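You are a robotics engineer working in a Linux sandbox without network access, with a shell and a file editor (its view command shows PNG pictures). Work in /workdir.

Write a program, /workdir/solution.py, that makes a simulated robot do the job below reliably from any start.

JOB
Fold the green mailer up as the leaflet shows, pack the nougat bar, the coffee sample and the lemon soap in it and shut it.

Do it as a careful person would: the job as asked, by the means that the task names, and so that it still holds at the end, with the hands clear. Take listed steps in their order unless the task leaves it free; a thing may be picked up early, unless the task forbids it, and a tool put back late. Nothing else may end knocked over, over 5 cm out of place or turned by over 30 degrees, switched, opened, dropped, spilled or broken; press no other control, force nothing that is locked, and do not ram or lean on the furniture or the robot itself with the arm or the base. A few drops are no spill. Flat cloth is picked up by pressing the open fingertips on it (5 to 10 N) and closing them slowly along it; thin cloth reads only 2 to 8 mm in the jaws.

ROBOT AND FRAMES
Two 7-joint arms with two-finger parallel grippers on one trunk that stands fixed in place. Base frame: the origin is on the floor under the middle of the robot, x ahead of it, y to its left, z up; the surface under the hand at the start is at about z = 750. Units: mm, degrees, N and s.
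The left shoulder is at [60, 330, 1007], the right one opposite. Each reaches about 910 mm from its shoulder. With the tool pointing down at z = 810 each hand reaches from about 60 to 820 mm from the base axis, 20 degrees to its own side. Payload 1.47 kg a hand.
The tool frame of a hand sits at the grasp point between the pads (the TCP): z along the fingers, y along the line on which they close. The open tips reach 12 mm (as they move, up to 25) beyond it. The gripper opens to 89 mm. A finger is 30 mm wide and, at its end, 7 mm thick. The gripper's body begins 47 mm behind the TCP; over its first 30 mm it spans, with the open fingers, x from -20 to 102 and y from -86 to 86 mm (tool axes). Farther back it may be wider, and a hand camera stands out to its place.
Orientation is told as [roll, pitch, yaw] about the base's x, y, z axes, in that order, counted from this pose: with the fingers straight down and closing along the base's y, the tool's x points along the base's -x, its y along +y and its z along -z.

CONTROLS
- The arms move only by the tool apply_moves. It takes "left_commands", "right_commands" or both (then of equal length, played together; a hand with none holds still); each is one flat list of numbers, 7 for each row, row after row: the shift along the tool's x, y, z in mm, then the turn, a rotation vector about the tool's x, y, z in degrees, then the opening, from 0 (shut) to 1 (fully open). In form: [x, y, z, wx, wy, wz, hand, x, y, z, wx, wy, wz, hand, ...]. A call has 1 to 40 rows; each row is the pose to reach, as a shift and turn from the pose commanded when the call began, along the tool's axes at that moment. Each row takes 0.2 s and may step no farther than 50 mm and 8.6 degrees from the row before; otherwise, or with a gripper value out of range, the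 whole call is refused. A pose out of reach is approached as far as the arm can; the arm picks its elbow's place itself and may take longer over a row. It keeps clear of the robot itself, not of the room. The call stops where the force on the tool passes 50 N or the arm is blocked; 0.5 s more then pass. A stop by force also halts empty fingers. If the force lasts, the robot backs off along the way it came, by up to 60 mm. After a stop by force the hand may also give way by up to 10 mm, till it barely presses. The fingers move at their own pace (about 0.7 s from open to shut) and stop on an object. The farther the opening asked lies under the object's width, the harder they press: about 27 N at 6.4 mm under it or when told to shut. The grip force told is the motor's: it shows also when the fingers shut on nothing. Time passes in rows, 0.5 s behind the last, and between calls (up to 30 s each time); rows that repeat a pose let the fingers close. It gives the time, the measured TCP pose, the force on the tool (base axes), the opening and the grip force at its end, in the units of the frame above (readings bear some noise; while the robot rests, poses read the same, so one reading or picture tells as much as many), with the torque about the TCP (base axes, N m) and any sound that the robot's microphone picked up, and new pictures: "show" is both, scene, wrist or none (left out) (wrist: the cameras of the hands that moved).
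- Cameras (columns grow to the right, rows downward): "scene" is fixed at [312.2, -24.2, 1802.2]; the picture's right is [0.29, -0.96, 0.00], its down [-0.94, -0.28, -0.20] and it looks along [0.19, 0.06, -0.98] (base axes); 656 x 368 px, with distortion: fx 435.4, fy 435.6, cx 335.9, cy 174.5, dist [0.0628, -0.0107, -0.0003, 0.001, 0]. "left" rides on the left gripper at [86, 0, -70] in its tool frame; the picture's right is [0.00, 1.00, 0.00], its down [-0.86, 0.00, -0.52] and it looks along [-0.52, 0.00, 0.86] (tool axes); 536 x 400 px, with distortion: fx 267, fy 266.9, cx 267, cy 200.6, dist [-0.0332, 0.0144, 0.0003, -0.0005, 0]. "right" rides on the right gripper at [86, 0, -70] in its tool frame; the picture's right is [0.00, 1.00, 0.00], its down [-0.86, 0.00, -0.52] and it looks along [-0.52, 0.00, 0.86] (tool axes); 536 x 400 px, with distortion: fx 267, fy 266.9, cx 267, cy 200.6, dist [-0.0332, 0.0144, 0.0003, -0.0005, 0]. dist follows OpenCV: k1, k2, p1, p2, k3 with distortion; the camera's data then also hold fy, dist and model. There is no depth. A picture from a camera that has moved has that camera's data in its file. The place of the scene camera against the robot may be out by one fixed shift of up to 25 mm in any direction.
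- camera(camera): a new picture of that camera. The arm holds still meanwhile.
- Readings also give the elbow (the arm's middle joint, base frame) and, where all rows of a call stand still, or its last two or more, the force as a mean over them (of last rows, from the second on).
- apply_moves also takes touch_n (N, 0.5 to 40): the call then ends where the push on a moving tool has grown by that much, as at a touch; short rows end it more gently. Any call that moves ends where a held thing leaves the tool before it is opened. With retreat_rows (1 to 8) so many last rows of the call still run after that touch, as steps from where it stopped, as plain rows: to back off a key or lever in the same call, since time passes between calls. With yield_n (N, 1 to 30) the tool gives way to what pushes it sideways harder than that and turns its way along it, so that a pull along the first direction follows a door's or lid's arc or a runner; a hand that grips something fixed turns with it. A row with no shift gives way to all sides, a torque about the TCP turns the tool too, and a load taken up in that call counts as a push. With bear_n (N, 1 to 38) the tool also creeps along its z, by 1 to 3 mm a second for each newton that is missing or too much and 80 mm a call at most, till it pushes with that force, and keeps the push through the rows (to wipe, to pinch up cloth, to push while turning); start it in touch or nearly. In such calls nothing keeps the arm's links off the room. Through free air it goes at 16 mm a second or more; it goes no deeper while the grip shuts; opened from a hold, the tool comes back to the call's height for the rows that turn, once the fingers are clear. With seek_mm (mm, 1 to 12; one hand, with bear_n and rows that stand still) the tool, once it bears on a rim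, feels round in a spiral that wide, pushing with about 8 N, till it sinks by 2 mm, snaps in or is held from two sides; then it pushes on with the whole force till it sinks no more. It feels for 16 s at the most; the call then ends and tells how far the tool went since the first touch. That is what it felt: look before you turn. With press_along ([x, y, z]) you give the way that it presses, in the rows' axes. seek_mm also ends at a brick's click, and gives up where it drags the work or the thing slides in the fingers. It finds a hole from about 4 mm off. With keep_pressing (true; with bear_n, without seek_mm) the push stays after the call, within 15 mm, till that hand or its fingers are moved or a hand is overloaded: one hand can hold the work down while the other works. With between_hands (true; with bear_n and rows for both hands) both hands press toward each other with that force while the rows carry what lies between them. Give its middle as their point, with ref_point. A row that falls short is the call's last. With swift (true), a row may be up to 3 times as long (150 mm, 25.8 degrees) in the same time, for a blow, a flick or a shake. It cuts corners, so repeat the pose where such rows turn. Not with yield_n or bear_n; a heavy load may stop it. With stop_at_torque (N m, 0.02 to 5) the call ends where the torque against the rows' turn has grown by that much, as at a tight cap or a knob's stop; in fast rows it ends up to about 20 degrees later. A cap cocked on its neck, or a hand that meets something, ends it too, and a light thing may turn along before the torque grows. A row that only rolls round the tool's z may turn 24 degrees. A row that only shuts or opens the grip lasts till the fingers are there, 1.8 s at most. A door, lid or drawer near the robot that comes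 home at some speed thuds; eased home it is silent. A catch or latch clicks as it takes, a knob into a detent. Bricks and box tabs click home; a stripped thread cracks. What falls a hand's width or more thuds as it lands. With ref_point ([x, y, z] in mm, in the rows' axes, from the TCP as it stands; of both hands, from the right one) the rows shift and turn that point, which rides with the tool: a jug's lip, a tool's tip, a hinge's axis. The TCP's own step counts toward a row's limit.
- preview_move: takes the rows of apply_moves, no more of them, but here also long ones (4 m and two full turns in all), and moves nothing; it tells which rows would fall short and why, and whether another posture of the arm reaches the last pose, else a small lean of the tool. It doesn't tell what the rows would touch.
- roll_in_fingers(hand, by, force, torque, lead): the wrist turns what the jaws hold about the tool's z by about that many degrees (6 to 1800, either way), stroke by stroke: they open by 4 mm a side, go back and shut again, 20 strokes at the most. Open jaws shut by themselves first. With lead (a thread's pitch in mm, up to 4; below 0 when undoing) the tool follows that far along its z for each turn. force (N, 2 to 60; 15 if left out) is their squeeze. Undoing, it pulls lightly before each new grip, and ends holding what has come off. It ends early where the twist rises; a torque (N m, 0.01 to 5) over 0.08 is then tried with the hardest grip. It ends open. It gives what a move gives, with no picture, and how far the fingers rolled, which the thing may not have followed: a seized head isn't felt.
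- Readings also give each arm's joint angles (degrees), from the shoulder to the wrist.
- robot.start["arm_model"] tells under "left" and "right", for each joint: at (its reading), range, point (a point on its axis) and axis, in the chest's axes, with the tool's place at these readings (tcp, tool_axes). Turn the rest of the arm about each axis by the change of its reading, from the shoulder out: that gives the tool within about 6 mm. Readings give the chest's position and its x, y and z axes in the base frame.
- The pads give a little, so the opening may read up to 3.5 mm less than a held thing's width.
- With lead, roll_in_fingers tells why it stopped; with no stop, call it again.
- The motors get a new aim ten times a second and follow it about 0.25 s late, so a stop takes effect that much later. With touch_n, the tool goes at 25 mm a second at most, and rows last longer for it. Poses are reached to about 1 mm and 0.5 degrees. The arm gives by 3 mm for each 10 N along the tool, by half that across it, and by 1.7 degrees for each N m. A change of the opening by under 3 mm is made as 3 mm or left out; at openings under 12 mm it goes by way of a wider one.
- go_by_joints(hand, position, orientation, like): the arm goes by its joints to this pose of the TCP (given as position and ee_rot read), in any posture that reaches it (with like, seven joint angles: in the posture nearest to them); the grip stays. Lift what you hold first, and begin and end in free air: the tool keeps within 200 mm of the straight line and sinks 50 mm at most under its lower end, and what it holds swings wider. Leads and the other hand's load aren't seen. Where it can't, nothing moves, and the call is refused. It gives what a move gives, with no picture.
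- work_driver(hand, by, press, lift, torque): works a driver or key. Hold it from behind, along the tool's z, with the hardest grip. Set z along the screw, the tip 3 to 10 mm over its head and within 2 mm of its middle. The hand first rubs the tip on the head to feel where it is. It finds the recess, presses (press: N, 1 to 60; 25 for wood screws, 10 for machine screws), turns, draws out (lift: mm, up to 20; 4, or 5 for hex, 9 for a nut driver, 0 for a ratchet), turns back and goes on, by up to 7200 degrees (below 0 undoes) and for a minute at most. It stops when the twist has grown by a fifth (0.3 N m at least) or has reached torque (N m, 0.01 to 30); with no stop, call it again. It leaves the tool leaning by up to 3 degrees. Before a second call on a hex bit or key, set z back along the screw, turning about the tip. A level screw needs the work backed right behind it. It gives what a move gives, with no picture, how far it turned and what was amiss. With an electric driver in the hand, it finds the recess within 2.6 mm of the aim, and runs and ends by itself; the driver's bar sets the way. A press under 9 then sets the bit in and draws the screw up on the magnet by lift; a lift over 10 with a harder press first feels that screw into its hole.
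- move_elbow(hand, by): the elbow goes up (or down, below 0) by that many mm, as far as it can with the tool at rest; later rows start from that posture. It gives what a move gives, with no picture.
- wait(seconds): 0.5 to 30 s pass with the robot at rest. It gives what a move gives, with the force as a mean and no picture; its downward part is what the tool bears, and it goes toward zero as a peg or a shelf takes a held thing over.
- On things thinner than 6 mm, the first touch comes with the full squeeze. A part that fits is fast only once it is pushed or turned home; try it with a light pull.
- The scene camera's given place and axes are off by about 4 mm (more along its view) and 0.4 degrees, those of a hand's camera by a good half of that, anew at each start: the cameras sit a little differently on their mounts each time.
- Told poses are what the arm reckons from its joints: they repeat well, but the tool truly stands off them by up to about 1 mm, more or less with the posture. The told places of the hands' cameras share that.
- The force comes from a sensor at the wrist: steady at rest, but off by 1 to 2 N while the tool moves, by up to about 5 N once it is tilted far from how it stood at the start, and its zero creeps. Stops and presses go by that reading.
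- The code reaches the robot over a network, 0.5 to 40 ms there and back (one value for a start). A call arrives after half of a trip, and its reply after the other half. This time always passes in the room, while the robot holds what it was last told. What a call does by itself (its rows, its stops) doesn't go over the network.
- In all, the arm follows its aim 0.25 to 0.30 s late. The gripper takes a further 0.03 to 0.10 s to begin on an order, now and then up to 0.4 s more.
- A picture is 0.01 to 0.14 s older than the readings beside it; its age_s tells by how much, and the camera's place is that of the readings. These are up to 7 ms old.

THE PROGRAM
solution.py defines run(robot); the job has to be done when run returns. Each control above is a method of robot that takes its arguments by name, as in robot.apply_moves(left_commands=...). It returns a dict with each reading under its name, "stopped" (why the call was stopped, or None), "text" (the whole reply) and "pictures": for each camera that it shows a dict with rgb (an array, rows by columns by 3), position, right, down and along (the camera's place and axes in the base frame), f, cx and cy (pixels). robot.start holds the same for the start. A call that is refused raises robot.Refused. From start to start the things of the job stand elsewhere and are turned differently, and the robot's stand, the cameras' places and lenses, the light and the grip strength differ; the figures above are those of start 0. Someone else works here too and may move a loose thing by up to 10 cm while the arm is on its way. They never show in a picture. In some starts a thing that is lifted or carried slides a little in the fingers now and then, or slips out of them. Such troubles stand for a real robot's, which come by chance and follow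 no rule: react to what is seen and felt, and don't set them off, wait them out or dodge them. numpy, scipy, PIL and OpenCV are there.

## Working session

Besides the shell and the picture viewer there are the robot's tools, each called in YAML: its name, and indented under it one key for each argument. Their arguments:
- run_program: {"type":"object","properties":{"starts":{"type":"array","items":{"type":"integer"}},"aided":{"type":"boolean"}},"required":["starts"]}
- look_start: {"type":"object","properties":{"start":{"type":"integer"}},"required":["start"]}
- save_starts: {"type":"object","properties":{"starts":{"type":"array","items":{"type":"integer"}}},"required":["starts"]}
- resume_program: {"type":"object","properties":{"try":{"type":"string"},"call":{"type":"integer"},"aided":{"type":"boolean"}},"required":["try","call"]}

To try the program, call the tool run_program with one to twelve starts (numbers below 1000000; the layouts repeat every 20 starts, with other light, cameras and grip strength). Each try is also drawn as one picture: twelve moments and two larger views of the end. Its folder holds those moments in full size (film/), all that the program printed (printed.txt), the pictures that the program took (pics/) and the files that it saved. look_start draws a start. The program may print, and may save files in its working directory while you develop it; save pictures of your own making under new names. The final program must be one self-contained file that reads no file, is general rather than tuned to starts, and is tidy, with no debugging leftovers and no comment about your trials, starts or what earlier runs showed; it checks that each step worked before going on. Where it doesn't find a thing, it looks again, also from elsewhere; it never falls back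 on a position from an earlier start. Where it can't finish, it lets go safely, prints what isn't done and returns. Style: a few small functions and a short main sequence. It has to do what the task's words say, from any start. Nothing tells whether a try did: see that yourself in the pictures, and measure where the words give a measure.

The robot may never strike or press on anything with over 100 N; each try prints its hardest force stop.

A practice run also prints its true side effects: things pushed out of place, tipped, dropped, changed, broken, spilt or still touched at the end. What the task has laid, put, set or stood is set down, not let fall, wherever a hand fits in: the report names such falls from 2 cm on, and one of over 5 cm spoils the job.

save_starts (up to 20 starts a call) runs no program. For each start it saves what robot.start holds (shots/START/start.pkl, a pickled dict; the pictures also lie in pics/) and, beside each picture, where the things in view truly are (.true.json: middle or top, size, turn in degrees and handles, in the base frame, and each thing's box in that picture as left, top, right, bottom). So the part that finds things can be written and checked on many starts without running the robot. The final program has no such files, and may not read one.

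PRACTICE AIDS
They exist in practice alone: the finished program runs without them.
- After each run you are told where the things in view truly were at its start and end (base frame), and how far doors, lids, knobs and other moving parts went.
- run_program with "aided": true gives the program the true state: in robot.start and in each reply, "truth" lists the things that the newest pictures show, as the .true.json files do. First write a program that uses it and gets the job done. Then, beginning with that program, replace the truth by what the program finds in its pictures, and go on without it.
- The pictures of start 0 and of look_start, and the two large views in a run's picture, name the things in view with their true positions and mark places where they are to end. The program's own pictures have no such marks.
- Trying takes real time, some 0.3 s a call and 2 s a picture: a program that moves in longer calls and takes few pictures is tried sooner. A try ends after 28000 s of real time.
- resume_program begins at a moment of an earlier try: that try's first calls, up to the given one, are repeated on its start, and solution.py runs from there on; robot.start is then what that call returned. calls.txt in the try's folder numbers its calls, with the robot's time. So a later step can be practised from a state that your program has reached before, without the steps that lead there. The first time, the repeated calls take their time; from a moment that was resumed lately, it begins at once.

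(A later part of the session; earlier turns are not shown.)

```bash
cd /workdir && cat dev/see.py dev/mock.py dev/ik.py
```

```text
def panel_table():
    """The flat blank: name -> (parent, a point of its crease, the way out over the crease, outline), in u and v."""
    def both(half): return half + [(-u, v) for u, v in half[::-1]]
    table = {'base': (None, None, None, both([(93, -59), (93, 59)])),
             'front': ('base', (0, -59), (0, -1), both([(90, -115), (90, -59)])),
             'back': ('base', (0, 59), (0, 1), both([(90, 59), (90, 117)])),
             'lid': ('back', (0, 117), (0, 1), both([(81, 117), (81, 232.6)])),
             'tuck': ('lid', (0, 232.6), (0, 1), both([(75.5, 232.6), (75.5, 262), (70, 276), (56, 282)]))}
    ear = [(90, 61), (142.5, 61), (142.5, 98), (120, 111.5), (90, 114.5)]
    flaps = {'front ear': ('front', 90, [(u, -v) for u, v in ear]), 'back ear': ('back', 90, ear),
             'outer': ('base', 93.2, [(93.2, -59.5), (151.4, -59.5), (151.4, 59.5), (93.2, 59.5)]),
             'top': ('{} outer', 151.4, [(151.4, -55), (158, -55), (158, 55), (151.4, 55)]),
             'inner': ('{} top', 158, [(158, -55), (211.5, -53), (211.5, 53), (158, 55)]),
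             'wing': ('lid', 81, [(81, 119.5), (95, 124), (107, 134), (118, 149), (129, 167), (129, 206), (81, 225)])}
    for side, s in (('left', -1), ('right', 1)):
        for name, (parent, crease, outline) in flaps.items():
            table[f'{side} {name}'] = parent.format(side), (s * crease, 0), (s, 0), [(s * u, v) for u, v in outline]
    return table


def rim(outline, spacing=5):
    """Points along an outline, each with its neighbour a little farther on, on the card's two faces."""
    corners = np.array(outline, float)
    points = np.array([(a + k * (b - a), a + (k + .01) * (b - a)) for a, b in zip(corners, np.roll(corners, -1, 0))
                       for k in np.linspace(0, 1, 2 + int(np.linalg.norm(b - a) / spacing))[:-1]])
    return np.array([np.dstack([points, np.full(points.shape[:2], z)]) for z in (-1.5, 1.5)]).transpose(1, 0, 2, 3)


POSE = dict(x=6, y=6, heading=3)
PANELS = panel_table()
RIMS = [rim(panel[3]) for panel in PANELS.values()]
PANEL_OF = np.concatenate([[i] * len(r) for i, r in enumerate(RIMS)])


def mailer(shape):
    """The rims of all panels in the base frame, for a shape: x, y, heading and the creases' angles by panel."""
    frames = {'base': (turn(0, 0, shape['heading'] - 90), np.array([shape['x'], shape['y'], TABLE + 1.5]))}
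    for name, (parent, point, out, _) in PANELS.items():
        if parent:
            (R, t), Q = frames[parent], turn(*np.array([out[1], -out[0], 0]) * shape.get(name, 0))
            frames[name] = R @ Q, t + R @ (np.eye(3) - Q) @ [*point, 0]
    return np.concatenate([points @ R.T + t for points, (R, t) in zip(RIMS, frames.values())])


class View:
    """A picture and its camera. Tints are logarithms against the table's: green over red, green over blue, green."""

    def __init__(self, name, picture):
        self.name, self.camera, self.rgb = name, picture, np.float32(picture['rgb'])
        r, g, b = cv2.split(np.log(cv2.GaussianBlur(self.rgb, (0, 0), .8) + 4))
        tints = np.dstack([g - r, g - b, g])
        table, samples = np.float32([0, .23, 4.95]), tints[::4, ::4].reshape(-1, 3)
        for _ in range(4):
            near = (abs(samples - table) < (.15, .16, .75)).all(1)
            table = np.median(samples[near], 0) if near.any() else table
        green, yellow, light = cv2.split(tints - table)
        self.masks = {'card': green > .25, 'ground': (green < .2) & (light > -.9),
                      'table': (abs(green) < .12) & (abs(yellow - .04) < .16) & (light > -.9),
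                      'warm': (green < -.1) & (yellow - green > .25),
                      'lemon soap': (yellow > .55) & (green > -.3) & (light > -.6),
                      'nougat bar': (green < -.33) & (yellow < -.25 * green),
                      'coffee sample': (green < .06) * (yellow > -.16 - green * .55) * (-10 * green - 8 * yellow - 1.4 * light - .8).clip(0, 1)}
        bare = np.uint8((self.masks['table'] | self.masks['warm']) & (np.arange(len(g))[:, None] < 265))
        _, patches, sizes, _ = cv2.connectedComponentsWithStats(bare)
        self.masks['bare'] = (bare > 0) & (sizes[patches, 4] > 6000)

    def project(self, points, mount):
        """Pixels of points in the base frame; mount is the camera's own error: a shift and a turn."""
        c = self.camera
        q = (points - c['position']) @ (turn(*mount[3:6]) @ [c['right'], c['down'], c['along']]).T - mount[:3]
        x, y = np.moveaxis(q[..., :2] / np.maximum(q[..., 2:], 1), -1, 0).clip(-2, 2)
        (k1, k2, p1, p2, k3), r = c['dist'], x * x + y * y
        s = 1 + r * (k1 + r * (k2 + r * k3))
        return np.stack([c['cx'] + c['f'] * (x * s + 2 * p1 * x * y + p2 * (r + 2 * x * x)),
                         c['cy'] + c['fy'] * (y * s + 2 * p2 * x * y + p1 * (r + 2 * y * y))], -1)


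def sample(image, pixels):
    return cv2.remap(np.float32(image), np.float32(pixels), None, cv2.INTER_LINEAR)


def silhouette(view, pixels):
    covered = np.zeros(view.rgb.shape[:2], np.uint8)
    for i in range(len(RIMS)):
        cv2.fillConvexPoly(covered, cv2.convexHull(np.int32(pixels[PANEL_OF == i, :, 0].reshape(-1, 2) * 8)), 1, shift=3)
    return covered


def overlap(views, shape, mounts):
    """How many pixels of card the model covers, and how many of table or board."""
    rims = mailer(shape)[:, :, :1]
    covers = [silhouette(v, v.project(rims, mounts[v.name])) > 0 for v in views]
    return [sum(np.count_nonzero(c & v.masks[kind]) for v, c in zip(views, covers)) for kind in ('card', 'bare')]


def scan(views, shape, spreads, mounts):
    """Tries each loose entry of the shape in turn over its range and keeps what covers the card best."""
    best = dict(shape)
    for span in (2.4, 1.2, .6):
        for name, spread in spreads.items():
            def merit(value):
                card, bare = overlap(views, {**best, name: value}, mounts)
                return card - bare - 25 * ((value - shape.get(name, 0)) / spread) ** 2
            best[name] = max(best.get(name, 0) + spread * np.linspace(-span, span, 7), key=merit)
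    return best


def match_edges(view, mount, rims, reach):
    """Pairs the model's silhouette with edges of the card nearby: rim point, face, normal and the pixel found."""
    pixels = view.project(rims, mount)
    covered = silhouette(view, pixels)
    middles = [pixels[PANEL_OF == i, :, 0].mean((0, 1)) for i in range(len(RIMS))]
    normal = (pixels[:, 0, 1] - pixels[:, 0, 0])[:, ::-1] * [1, -1]
    normal *= np.sign(((pixels[:, :, 0].mean(1) - np.array(middles)[PANEL_OF]) * normal).sum(1, keepdims=True))
    normal /= np.linalg.norm(normal, axis=1, keepdims=True) + 1e-12
    face = (pixels[:, :, 0] * normal[:, None]).sum(2).argmax(1)
    steps = np.arange(-reach - 3, reach + 3.1, .5)
    lines = pixels[np.arange(len(face)), face, 0][:, None] + steps[:, None] * normal[:, None]
    clear = sample(covered, lines)[:, (steps >= 1.5) & (steps <= 5)].max(1) < .5
    colours, card, ground = (sample(image, lines) for image in (view.rgb, view.masks['card'], view.masks['ground']))
    contrast = np.linalg.norm(colours[:, 7:-5] - colours[:, 5:-7], axis=2)
    fits = (card[:, :-12] > .5) & (ground[:, 12:] > .5) & clear[:, None]
    best = (contrast * fits / (1 + (steps[6:-6] / reach) ** 2)).argmax(1)
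    weights = (contrast * (abs(np.arange(contrast.shape[1]) - best[:, None]) <= 2)) ** 2 + 1e-9
    found = (lines[:, 6:-6] * weights[..., None]).sum(1) / weights.sum(1)[:, None]
    good = np.flatnonzero(fits.any(1))
    return good, face[good], normal[good], found[good]


def fit(views, shape, spreads, mounts, reaches=(14, 9, 6, 4, 3)):
    """Refines the entries of shape and mounts that spreads names, each expected within its spread.

    Returns the new values, how far each may be off, and the count of matched edge points.
    """
    prior = {**shape, **mounts}
    sizes = np.cumsum([np.size(s) for s in spreads.values()])

    def values(x):
        return {**prior, **{k: prior.get(k, 0) + (s * part if np.ndim(s) else s * part[0])
                            for (k, s), part in zip(spreads.items(), np.split(x, sizes))}}

    def misfits(x):
        now = values(x)
        rims = mailer(now)[:, :, 0]
        return np.concatenate([((v.project(rims[i, face], now[v.name]) - found) * normal).sum(1) + now[v.name][6]
                               for v, (i, face, normal, found) in zip(views, pairs)])

    x = np.zeros(sizes[-1])
    for reach in reaches:
        pairs = [match_edges(v, values(x)[v.name], mailer(values(x)), reach) for v in views]
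        e = misfits(x)
        J = np.array([misfits(x + 1e-3 * d) - e for d in np.eye(len(x))]).T * 1e3
        step = np.zeros(len(x))
        for scale in np.geomspace(reach, max(.8, reach / 4), 5):
            weight = .25 / (1 + ((e + J @ step) / scale) ** 2) ** 2
            H = J.T @ (weight[:, None] * J) + np.eye(len(x))
            step = -np.linalg.solve(H, J.T @ (weight * e) + x)
        x += step
    doubt = dict(zip(spreads, (s * d.max() for s, d in zip(spreads.values(), np.split(np.sqrt(np.diag(np.linalg.inv(H))), sizes)))))
    return values(x), doubt, int((abs(e + J @ step) < 1.5).sum())


CELL = 3
GRID = np.stack(np.meshgrid(np.arange(60, 900, CELL), np.arange(-750, 800, CELL), indexing='ij'), -1)


def plan(view, mount, kind, height=0):
    """A mask of the picture, laid out on the grid of the table."""
    return sample(view.masks[kind], view.project(np.dstack([GRID, np.full(GRID.shape[:2], TABLE + height)]), mount))


def best_match(seen, outlines, headings, zone=True, aloof=1):
    """Score, x, y and heading at which outlines in u and v stand out best from a map's surroundings."""
    found = []
    for heading in headings:
        corners = [np.array(o) @ turn(0, 0, heading - 90)[1::-1, :2].T / CELL for o in outlines]
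        middle = int(max(abs(c).max() for c in corners)) + 5
        stencil = np.zeros((2 * middle + 1,) * 2, np.float32)
        for c in corners:
            cv2.fillPoly(stencil, [np.int32(8 * (c + middle))], 1, shift=3)
        ring = cv2.dilate(stencil, np.ones((7, 7))) - stencil
        score = cv2.filter2D(seen, -1, stencil / stencil.sum() - aloof * ring / ring.sum(), borderType=cv2.BORDER_REPLICATE) * zone
        found.append((score.max(), *GRID.reshape(-1, 2)[score.argmax()], heading))
    return [float(x) for x in max(found)]


def search_blank(views, mounts):
    """The pose that suits the flat blank best, and how well."""
    seen = sum(plan(v, mounts[v.name], 'card') - plan(v, mounts[v.name], 'ground') for v in views).clip(-1, 1)
    score, *pose = best_match(seen / 2, [panel[3] for panel in PANELS.values()], range(-180, 180, 4))
    return dict(zip(POSE, pose)), score


SIZES = {'lemon soap': (68, 44), 'coffee sample': (75, 48), 'nougat bar': (105, 32)}


def search_item(view, mount, name, zone, height=17):
    """Score, x, y and the heading of its length, for an item whose middle is at about this height."""
    seen = cv2.morphologyEx(plan(view, mount, name, height), cv2.MORPH_CLOSE, np.ones((5, 5)))
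    zone = zone & (view.project(np.dstack([GRID, np.full(zone.shape, TABLE + height)]), mount)[..., 1] < 215)
    v, u = np.array(SIZES[name]) / 2 + 1
    return best_match(seen, [[(-u, -v), (u, -v), (u, v), (-u, v)]], range(0, 180, 3), zone, 1.6)


def surroundings(views, mounts, y):
    """The x of the table's near edge, and for each place of the grid how far it is from the nearest board."""
    def votes(*kinds): return sum(plan(v, mounts[v.name], kind) for v in views for kind in kinds)
    top, warm = votes('table', 'card'), votes('warm')
    strip = np.median((top > warm)[:, abs(GRID[0, :, 1] - y) < 200], axis=1)
    edge = GRID[np.convolve(strip, np.r_[np.ones(12), -np.ones(12)], 'same').argmax(), 0, 0]
    boards = cv2.morphologyEx(np.uint8((warm > .6 * top + .2) & (GRID[..., 0] > edge + 15)), cv2.MORPH_OPEN, np.ones((5, 5)))
    return float(edge), CELL * cv2.distanceTransform(1 - boards, cv2.DIST_L2, 5)
"""python3 dev/mock.py [start]: dry run of solution.py: hand-hand gap, table and reach warnings"""
import sys,pickle,os,json,glob
sys.path.insert(0,'/workdir/dev')
import numpy as np
from scipy.spatial.transform import Rotation as Rot
import ik
os.chdir('/tmp'); S={}; exec(open('/workdir/solution.py').read(),S)
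D=np.diag([-1.,1,-1])
class Mock:
    Refused=Exception
    def __init__(s,n):
        s.start=pickle.load(open(f'/workdir/shots/{n}/start.pkl','rb')); s.r=dict(s.start); s.n=0; s.k=int(n); s.room=None; s.out=[]
        T={}
        for f in glob.glob(f'/workdir/shots/{n}/pics/*.true.json'):
            t=json.load(open(f))
            for x in (t if isinstance(t,list) else t['things']): T[x['name']]=x
        s.r['truth']=s.start['truth']=list(T.values()); s.r['text']=''; s.r['stopped']=None
        s.P={h:[np.array(s.r[h+'_position']),Rot.from_euler('xyz',s.r[h+'_ee_rot'],degrees=True).as_matrix()@D,1.] for h in('left','right')}
        s.q={h:s.r[h+'_joint angles'] for h in s.P}
    def apply_moves(s,**k):
        C={h:np.reshape(k[h+'_commands'],(-1,7)) for h in s.P if h+'_commands' in k}; P0={h:list(s.P[h]) for h in C}; s.n+=1
        W={'arms':999,'board':99,'gap':99,'table':99,'reach':0,'margin':99,'vel':0}
        for h in C:
            d=np.diff(np.vstack([np.zeros(7),C[h]]),axis=0); Q=Rot.from_rotvec(np.vstack([np.zeros(3),C[h][:,3:6]]),degrees=True)
            if np.linalg.norm(d[:,:3],axis=1).max()>50 or np.degrees((Q[:-1].inv()*Q[1:]).magnitude()).max()>8.6: print('REFUSED',s.n)
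        n=len(C[list(C)[0]])
        for i in range(n):
            for h in C:
                p,R,_=P0[h]; c=C[h][i]; s.P[h]=[p+R@c[:3],R@Rot.from_rotvec(c[3:6],degrees=True).as_matrix(),c[6]]
                if True:
                    q0=np.array(s.q[h]); s.q[h],e,_=ik.ik(h,*s.P[h][:2],s.q[h],n=15); W['vel']=max(W['vel'],abs(s.q[h]-q0).max()*(s.P[h][0][2]<880)); W['reach']=max(W['reach'],e); lo,hi=np.array(ik.AM[h]['range']).T; W['margin']=min(W['margin'],np.minimum(s.q[h]-lo,hi-s.q[h]).min())
                    c=S['cloud'](*s.P[h]); far=(c-s.P[h][0])@s.P[h][1][:,2]<-15; W['table']=min(W['table'],c[far,2].min()-750)
                    if s.room is not None:
                        j=np.int32((c[:,:2]-(60,-750))/3).clip(0,(279,516)); d=s.room[j[:,0],j[:,1]]; W['board']=min(W['board'],np.hypot(d,np.maximum(0,c[:,2]-778)).min())
            W['arms']=min(W['arms'],ik.arms(s.q['left'],s.q['right']))
            if i%2==0 or i==n-1: W['gap']=min(W['gap'],S['gap'](s.P['left'],s.P['right']))
        for h in C:
            s.r[h+'_joint angles']=list(s.q[h]); s.r[h+'_position']=s.P[h][0].tolist(); s.r[h+'_ee_rot']=Rot.from_matrix(s.P[h][1]@D).as_euler('xyz',degrees=True).tolist(); s.r[h+'_opening']=s.P[h][2]*88.8; s.r[h+'_finger_force']=20
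        bad={k:round(v) for k,v in W.items() if (v>2 if k=='reach' else v>int(os.environ.get('VEL',25)) if k=='vel' else v<{'arms':40,'gap':10,'margin':3,'board':4}.get(k,6))}
        if bad:
            f=sys._getframe(1); names=[]
            while f.f_code.co_name not in('main','run'):
                if f.f_code.co_name not in('play','go','_play2'): names.append(f.f_code.co_name+(':%d'%f.f_lineno if not names else ''))
                f=f.f_back
            s.out.append((s.n,'<'.join(names[:2]),''.join(h[0] for h in C),bad,[np.round(s.q[h]).astype(int).tolist() for h in C]))
        s.r['stopped']='stopped in row 1: changed by as much' if 'touch_n' in k else None
        for h in C: s.r[h+'_ft_force']=(-k['bear_n']*(P0[h][1]@k.get('press_along',[0,0,1]))).tolist() if 'bear_n' in k else [0,0,0]
        return dict(s.r)
    def move_elbow(s,hand,by):
        q=np.array(s.q[hand],float); lo,hi=np.array(ik.AM[hand]['range']).T
        for i in range(120):
            P,Q,pts,ax=ik.fk(hand,q); n=np.linalg.svd(np.vstack([np.cross(ax,P-pts).T/300,ax.T]))[2][-1]
            dz=np.cross(ax[:3],pts[3]-pts[:3])[:,2]@n[:3]
            if abs(dz)<3: break
            q2=q+2*n*np.sign(dz*by)
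            if (q2<lo).any() or (q2>hi).any(): break
            q=ik.ik(hand,*s.P[hand][:2],q2)[0]
        s.q[hand]=q; s.r[hand+'_joint angles']=q.tolist(); return dict(s.r)
    def go_by_joints(s,hand,position,orientation,like):
        s.P[hand][:2]=np.array(position),Rot.from_euler('xyz',orientation,degrees=True).as_matrix()@D
        s.q[hand]=ik.follow(hand,*s.P[hand][:2],like)[0]; s.r[hand+'_joint angles']=s.q[hand].tolist(); s.r[hand+'_position']=list(position); s.r[hand+'_ee_rot']=list(orientation); return dict(s.r)
    def camera(s,camera): return {'pictures':s.start['pictures']}
    def wait(s,seconds): return dict(s.r)
S['look']=S['log']=S['tabs']=S['print']=lambda *a:0
import cv2
B=pickle.load(open('/workdir/v/boards.pkl','rb')); LAY=pickle.load(open('/workdir/v/lay.pkl','rb')); F0=pickle.load(open('/workdir/v/fit0.pkl','rb'))
def survey(g,st,**k):
    n=g.robot.k; g.views=[VV,VV]
    if hasattr(g,'edge'):
        t=g.shape['heading']; g.shape['heading']=0; S['views_around'](g,st); g.shape['heading']=t; return
    g.shape=dict(x=F0[n]['x'],y=F0[n]['y'],heading=0)
    m=np.ones(S['GRID'].shape[:2],np.uint8)
    for P in B[n][1]: cv2.fillPoly(m,[np.int32((P-S['GRID'][0,0])[:,::-1]/3)],0)
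    g.robot.room=3*cv2.distanceTransform(m,cv2.DIST_L2,5); S['surroundings']=lambda *a:(B[n][0]+float(os.environ.get('DX',0)),g.robot.room)
    S['views_around'](g,st); g.robot.note='at %.0f %.0f %.0f'%(F0[n]['x'],F0[n]['y'],F0[n]['heading'])
    g.shape['heading']=F0[n]['heading']
S['search_blank']=lambda *a:(dict(x=450,y=0,heading=0),1); S['survey']=survey; S['locate']=lambda *a:True; S['Rig'].view=lambda *a:0
def lock(h): h.to((91,16,19),grip=.25).go()
def lock(h):
    h.rig.robot.note+=' [%.0f %.0f]'%(h.rig.shape['x'],h.rig.shape['y'])*(h.side>0); h.to((91,16,19),grip=.25).go()
S['lock_side']=lock
_lw=S['leave_wall']
def lw(h): h.rig.robot.note+=' [%.0f %.0f]'%(h.rig.shape['x'],h.rig.shape['y'])*(h.side>0); _lw(h)
S['leave_wall']=lw
def si(v,m,name,zone,h=17):
    t=S['_T'].get(name) or ITEMS[CUR[0]%20][name]; return [1,*t['centre'][:2],t['yaw']%180]
S['search_item']=si; CUR=[0]; ITEMS={}
for n in range(40):
    for f in glob.glob(f'/workdir/shots/{n}/pics/*.true.json'):
        t=json.load(open(f))
        for x in (t if isinstance(t,list) else t['things']): ITEMS.setdefault(n%20,{})[x['name']]=x
class VV: name='left'
S['Rig'].view=lambda *a:VV
V='-v' in sys.argv
def one(n):
    CUR[0]=int(n); S['_T'].clear(); m=Mock(n); S['run'](m); o=f'== {n} calls {m.n} '+getattr(m,'note',''); last=None
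    for i,name,hs,bad,q in m.out:
        if V: o+=f'\n {i} {name} {hs} {bad} {q}'
        elif (name.split(':')[0],hs)!=last and set(bad)!={'margin'} and not(name[:4] in('pick','pack','carr') and set(bad)<={'board'}) and not(name[:4]=='rest' and set(bad)<={'margin','reach'}): o+=f'\n {i} {name} {hs} {bad}'; last=name.split(':')[0],hs
    return '\n'.join(o.split('\n')[:int(os.environ.get('N',8))])
if __name__=='__main__':
    import multiprocessing as mp
    with mp.Pool(2) as p:
        for o in p.imap(one,[a for a in sys.argv[1:] if a!='-v'] or [19]): print(o,flush=True)
import pickle,numpy as np
from scipy.spatial.transform import Rotation as Rot
from scipy.optimize import least_squares
AM=pickle.load(open('/workdir/shots/0/start.pkl','rb'))['arm_model']
def rodr(a,t):
    K=np.array([[0,-a[2],a[1]],[a[2],0,-a[0]],[-a[1],a[0],0]]); return np.eye(3)+np.sin(t)*K+(1-np.cos(t))*K@K
def fk(h,q):
    m=AM[h]; R=np.eye(3); t=np.zeros(3); pts=[]; ax=[]
    for a,p,q0,qi in zip(m['axis'],m['point'],m['at'],q):
        a=np.array(a)/np.linalg.norm(a); p=np.array(p); pts.append(R@p+t); ax.append(R@a)
        Q=rodr(a,np.radians(qi-q0)); t=t+R@(p-Q@p); R=R@Q
    z=np.array([0,0,1007.])
    return R@m['tcp']+t+z,R@np.array(m['tool_axes']).T,np.array(pts)+z,np.array(ax)
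def ik(h,p,R,q0,pref=None,n=60):
    q=np.array(q0,float); lo,hi=np.array(AM[h]['range']).T
    for i in range(n):
        P,Q,pts,ax=fk(h,q)
        e=np.r_[(p-P)/300,Rot.from_matrix(R@Q.T).as_rotvec()]
        if np.linalg.norm(e)<1e-4: break
        J=np.vstack([np.cross(ax,P-pts).T/300,ax.T]); w=np.ones(7)
        for _ in range(3):
            Jw=J*w; d=w*(Jw.T@np.linalg.solve(Jw@Jw.T+(1e-4+.3*min(np.linalg.norm(e),.3)**2)*np.eye(6),e*min(1,.3/np.linalg.norm(e))))
            bad=((q+np.degrees(d)<lo)|(q+np.degrees(d)>hi))&(w>0)
            if not bad.any(): break
            w[bad]=0
        q=np.clip(q+np.degrees(d),lo,hi)
    return q,np.linalg.norm(e)*300,pts
def follow(h,p,R,q):
    P,Q,_,_=fk(h,q); rv=Rot.from_matrix(R@Q.T).as_rotvec(); n=int(max(np.linalg.norm(p-P)/40,np.linalg.norm(rv)/.15))+1
    for k in range(1,n+1): q,e,pts=ik(h,P+(p-P)*k/n,Rot.from_rotvec(rv*k/n).as_matrix()@Q,q)
    return q,e,pts
def arms(ql,qr):
    C=[]
    for h,q in(('left',ql),('right',qr)):
        P,Q,pts,ax=fk(h,np.array(q,float)); k=np.linspace(0,1,9)[:,None]
        C.append(np.vstack([a+k*(b-a) for a,b in((pts[0],pts[3]),(pts[3],pts[4]),(pts[4],pts[6]))]))
    r=np.r_[np.full(9,62),np.linspace(62,45,9),np.full(9,45)]
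    return (np.linalg.norm(C[0][:,None]-C[1],axis=2)-r[:,None]-r).min()
```

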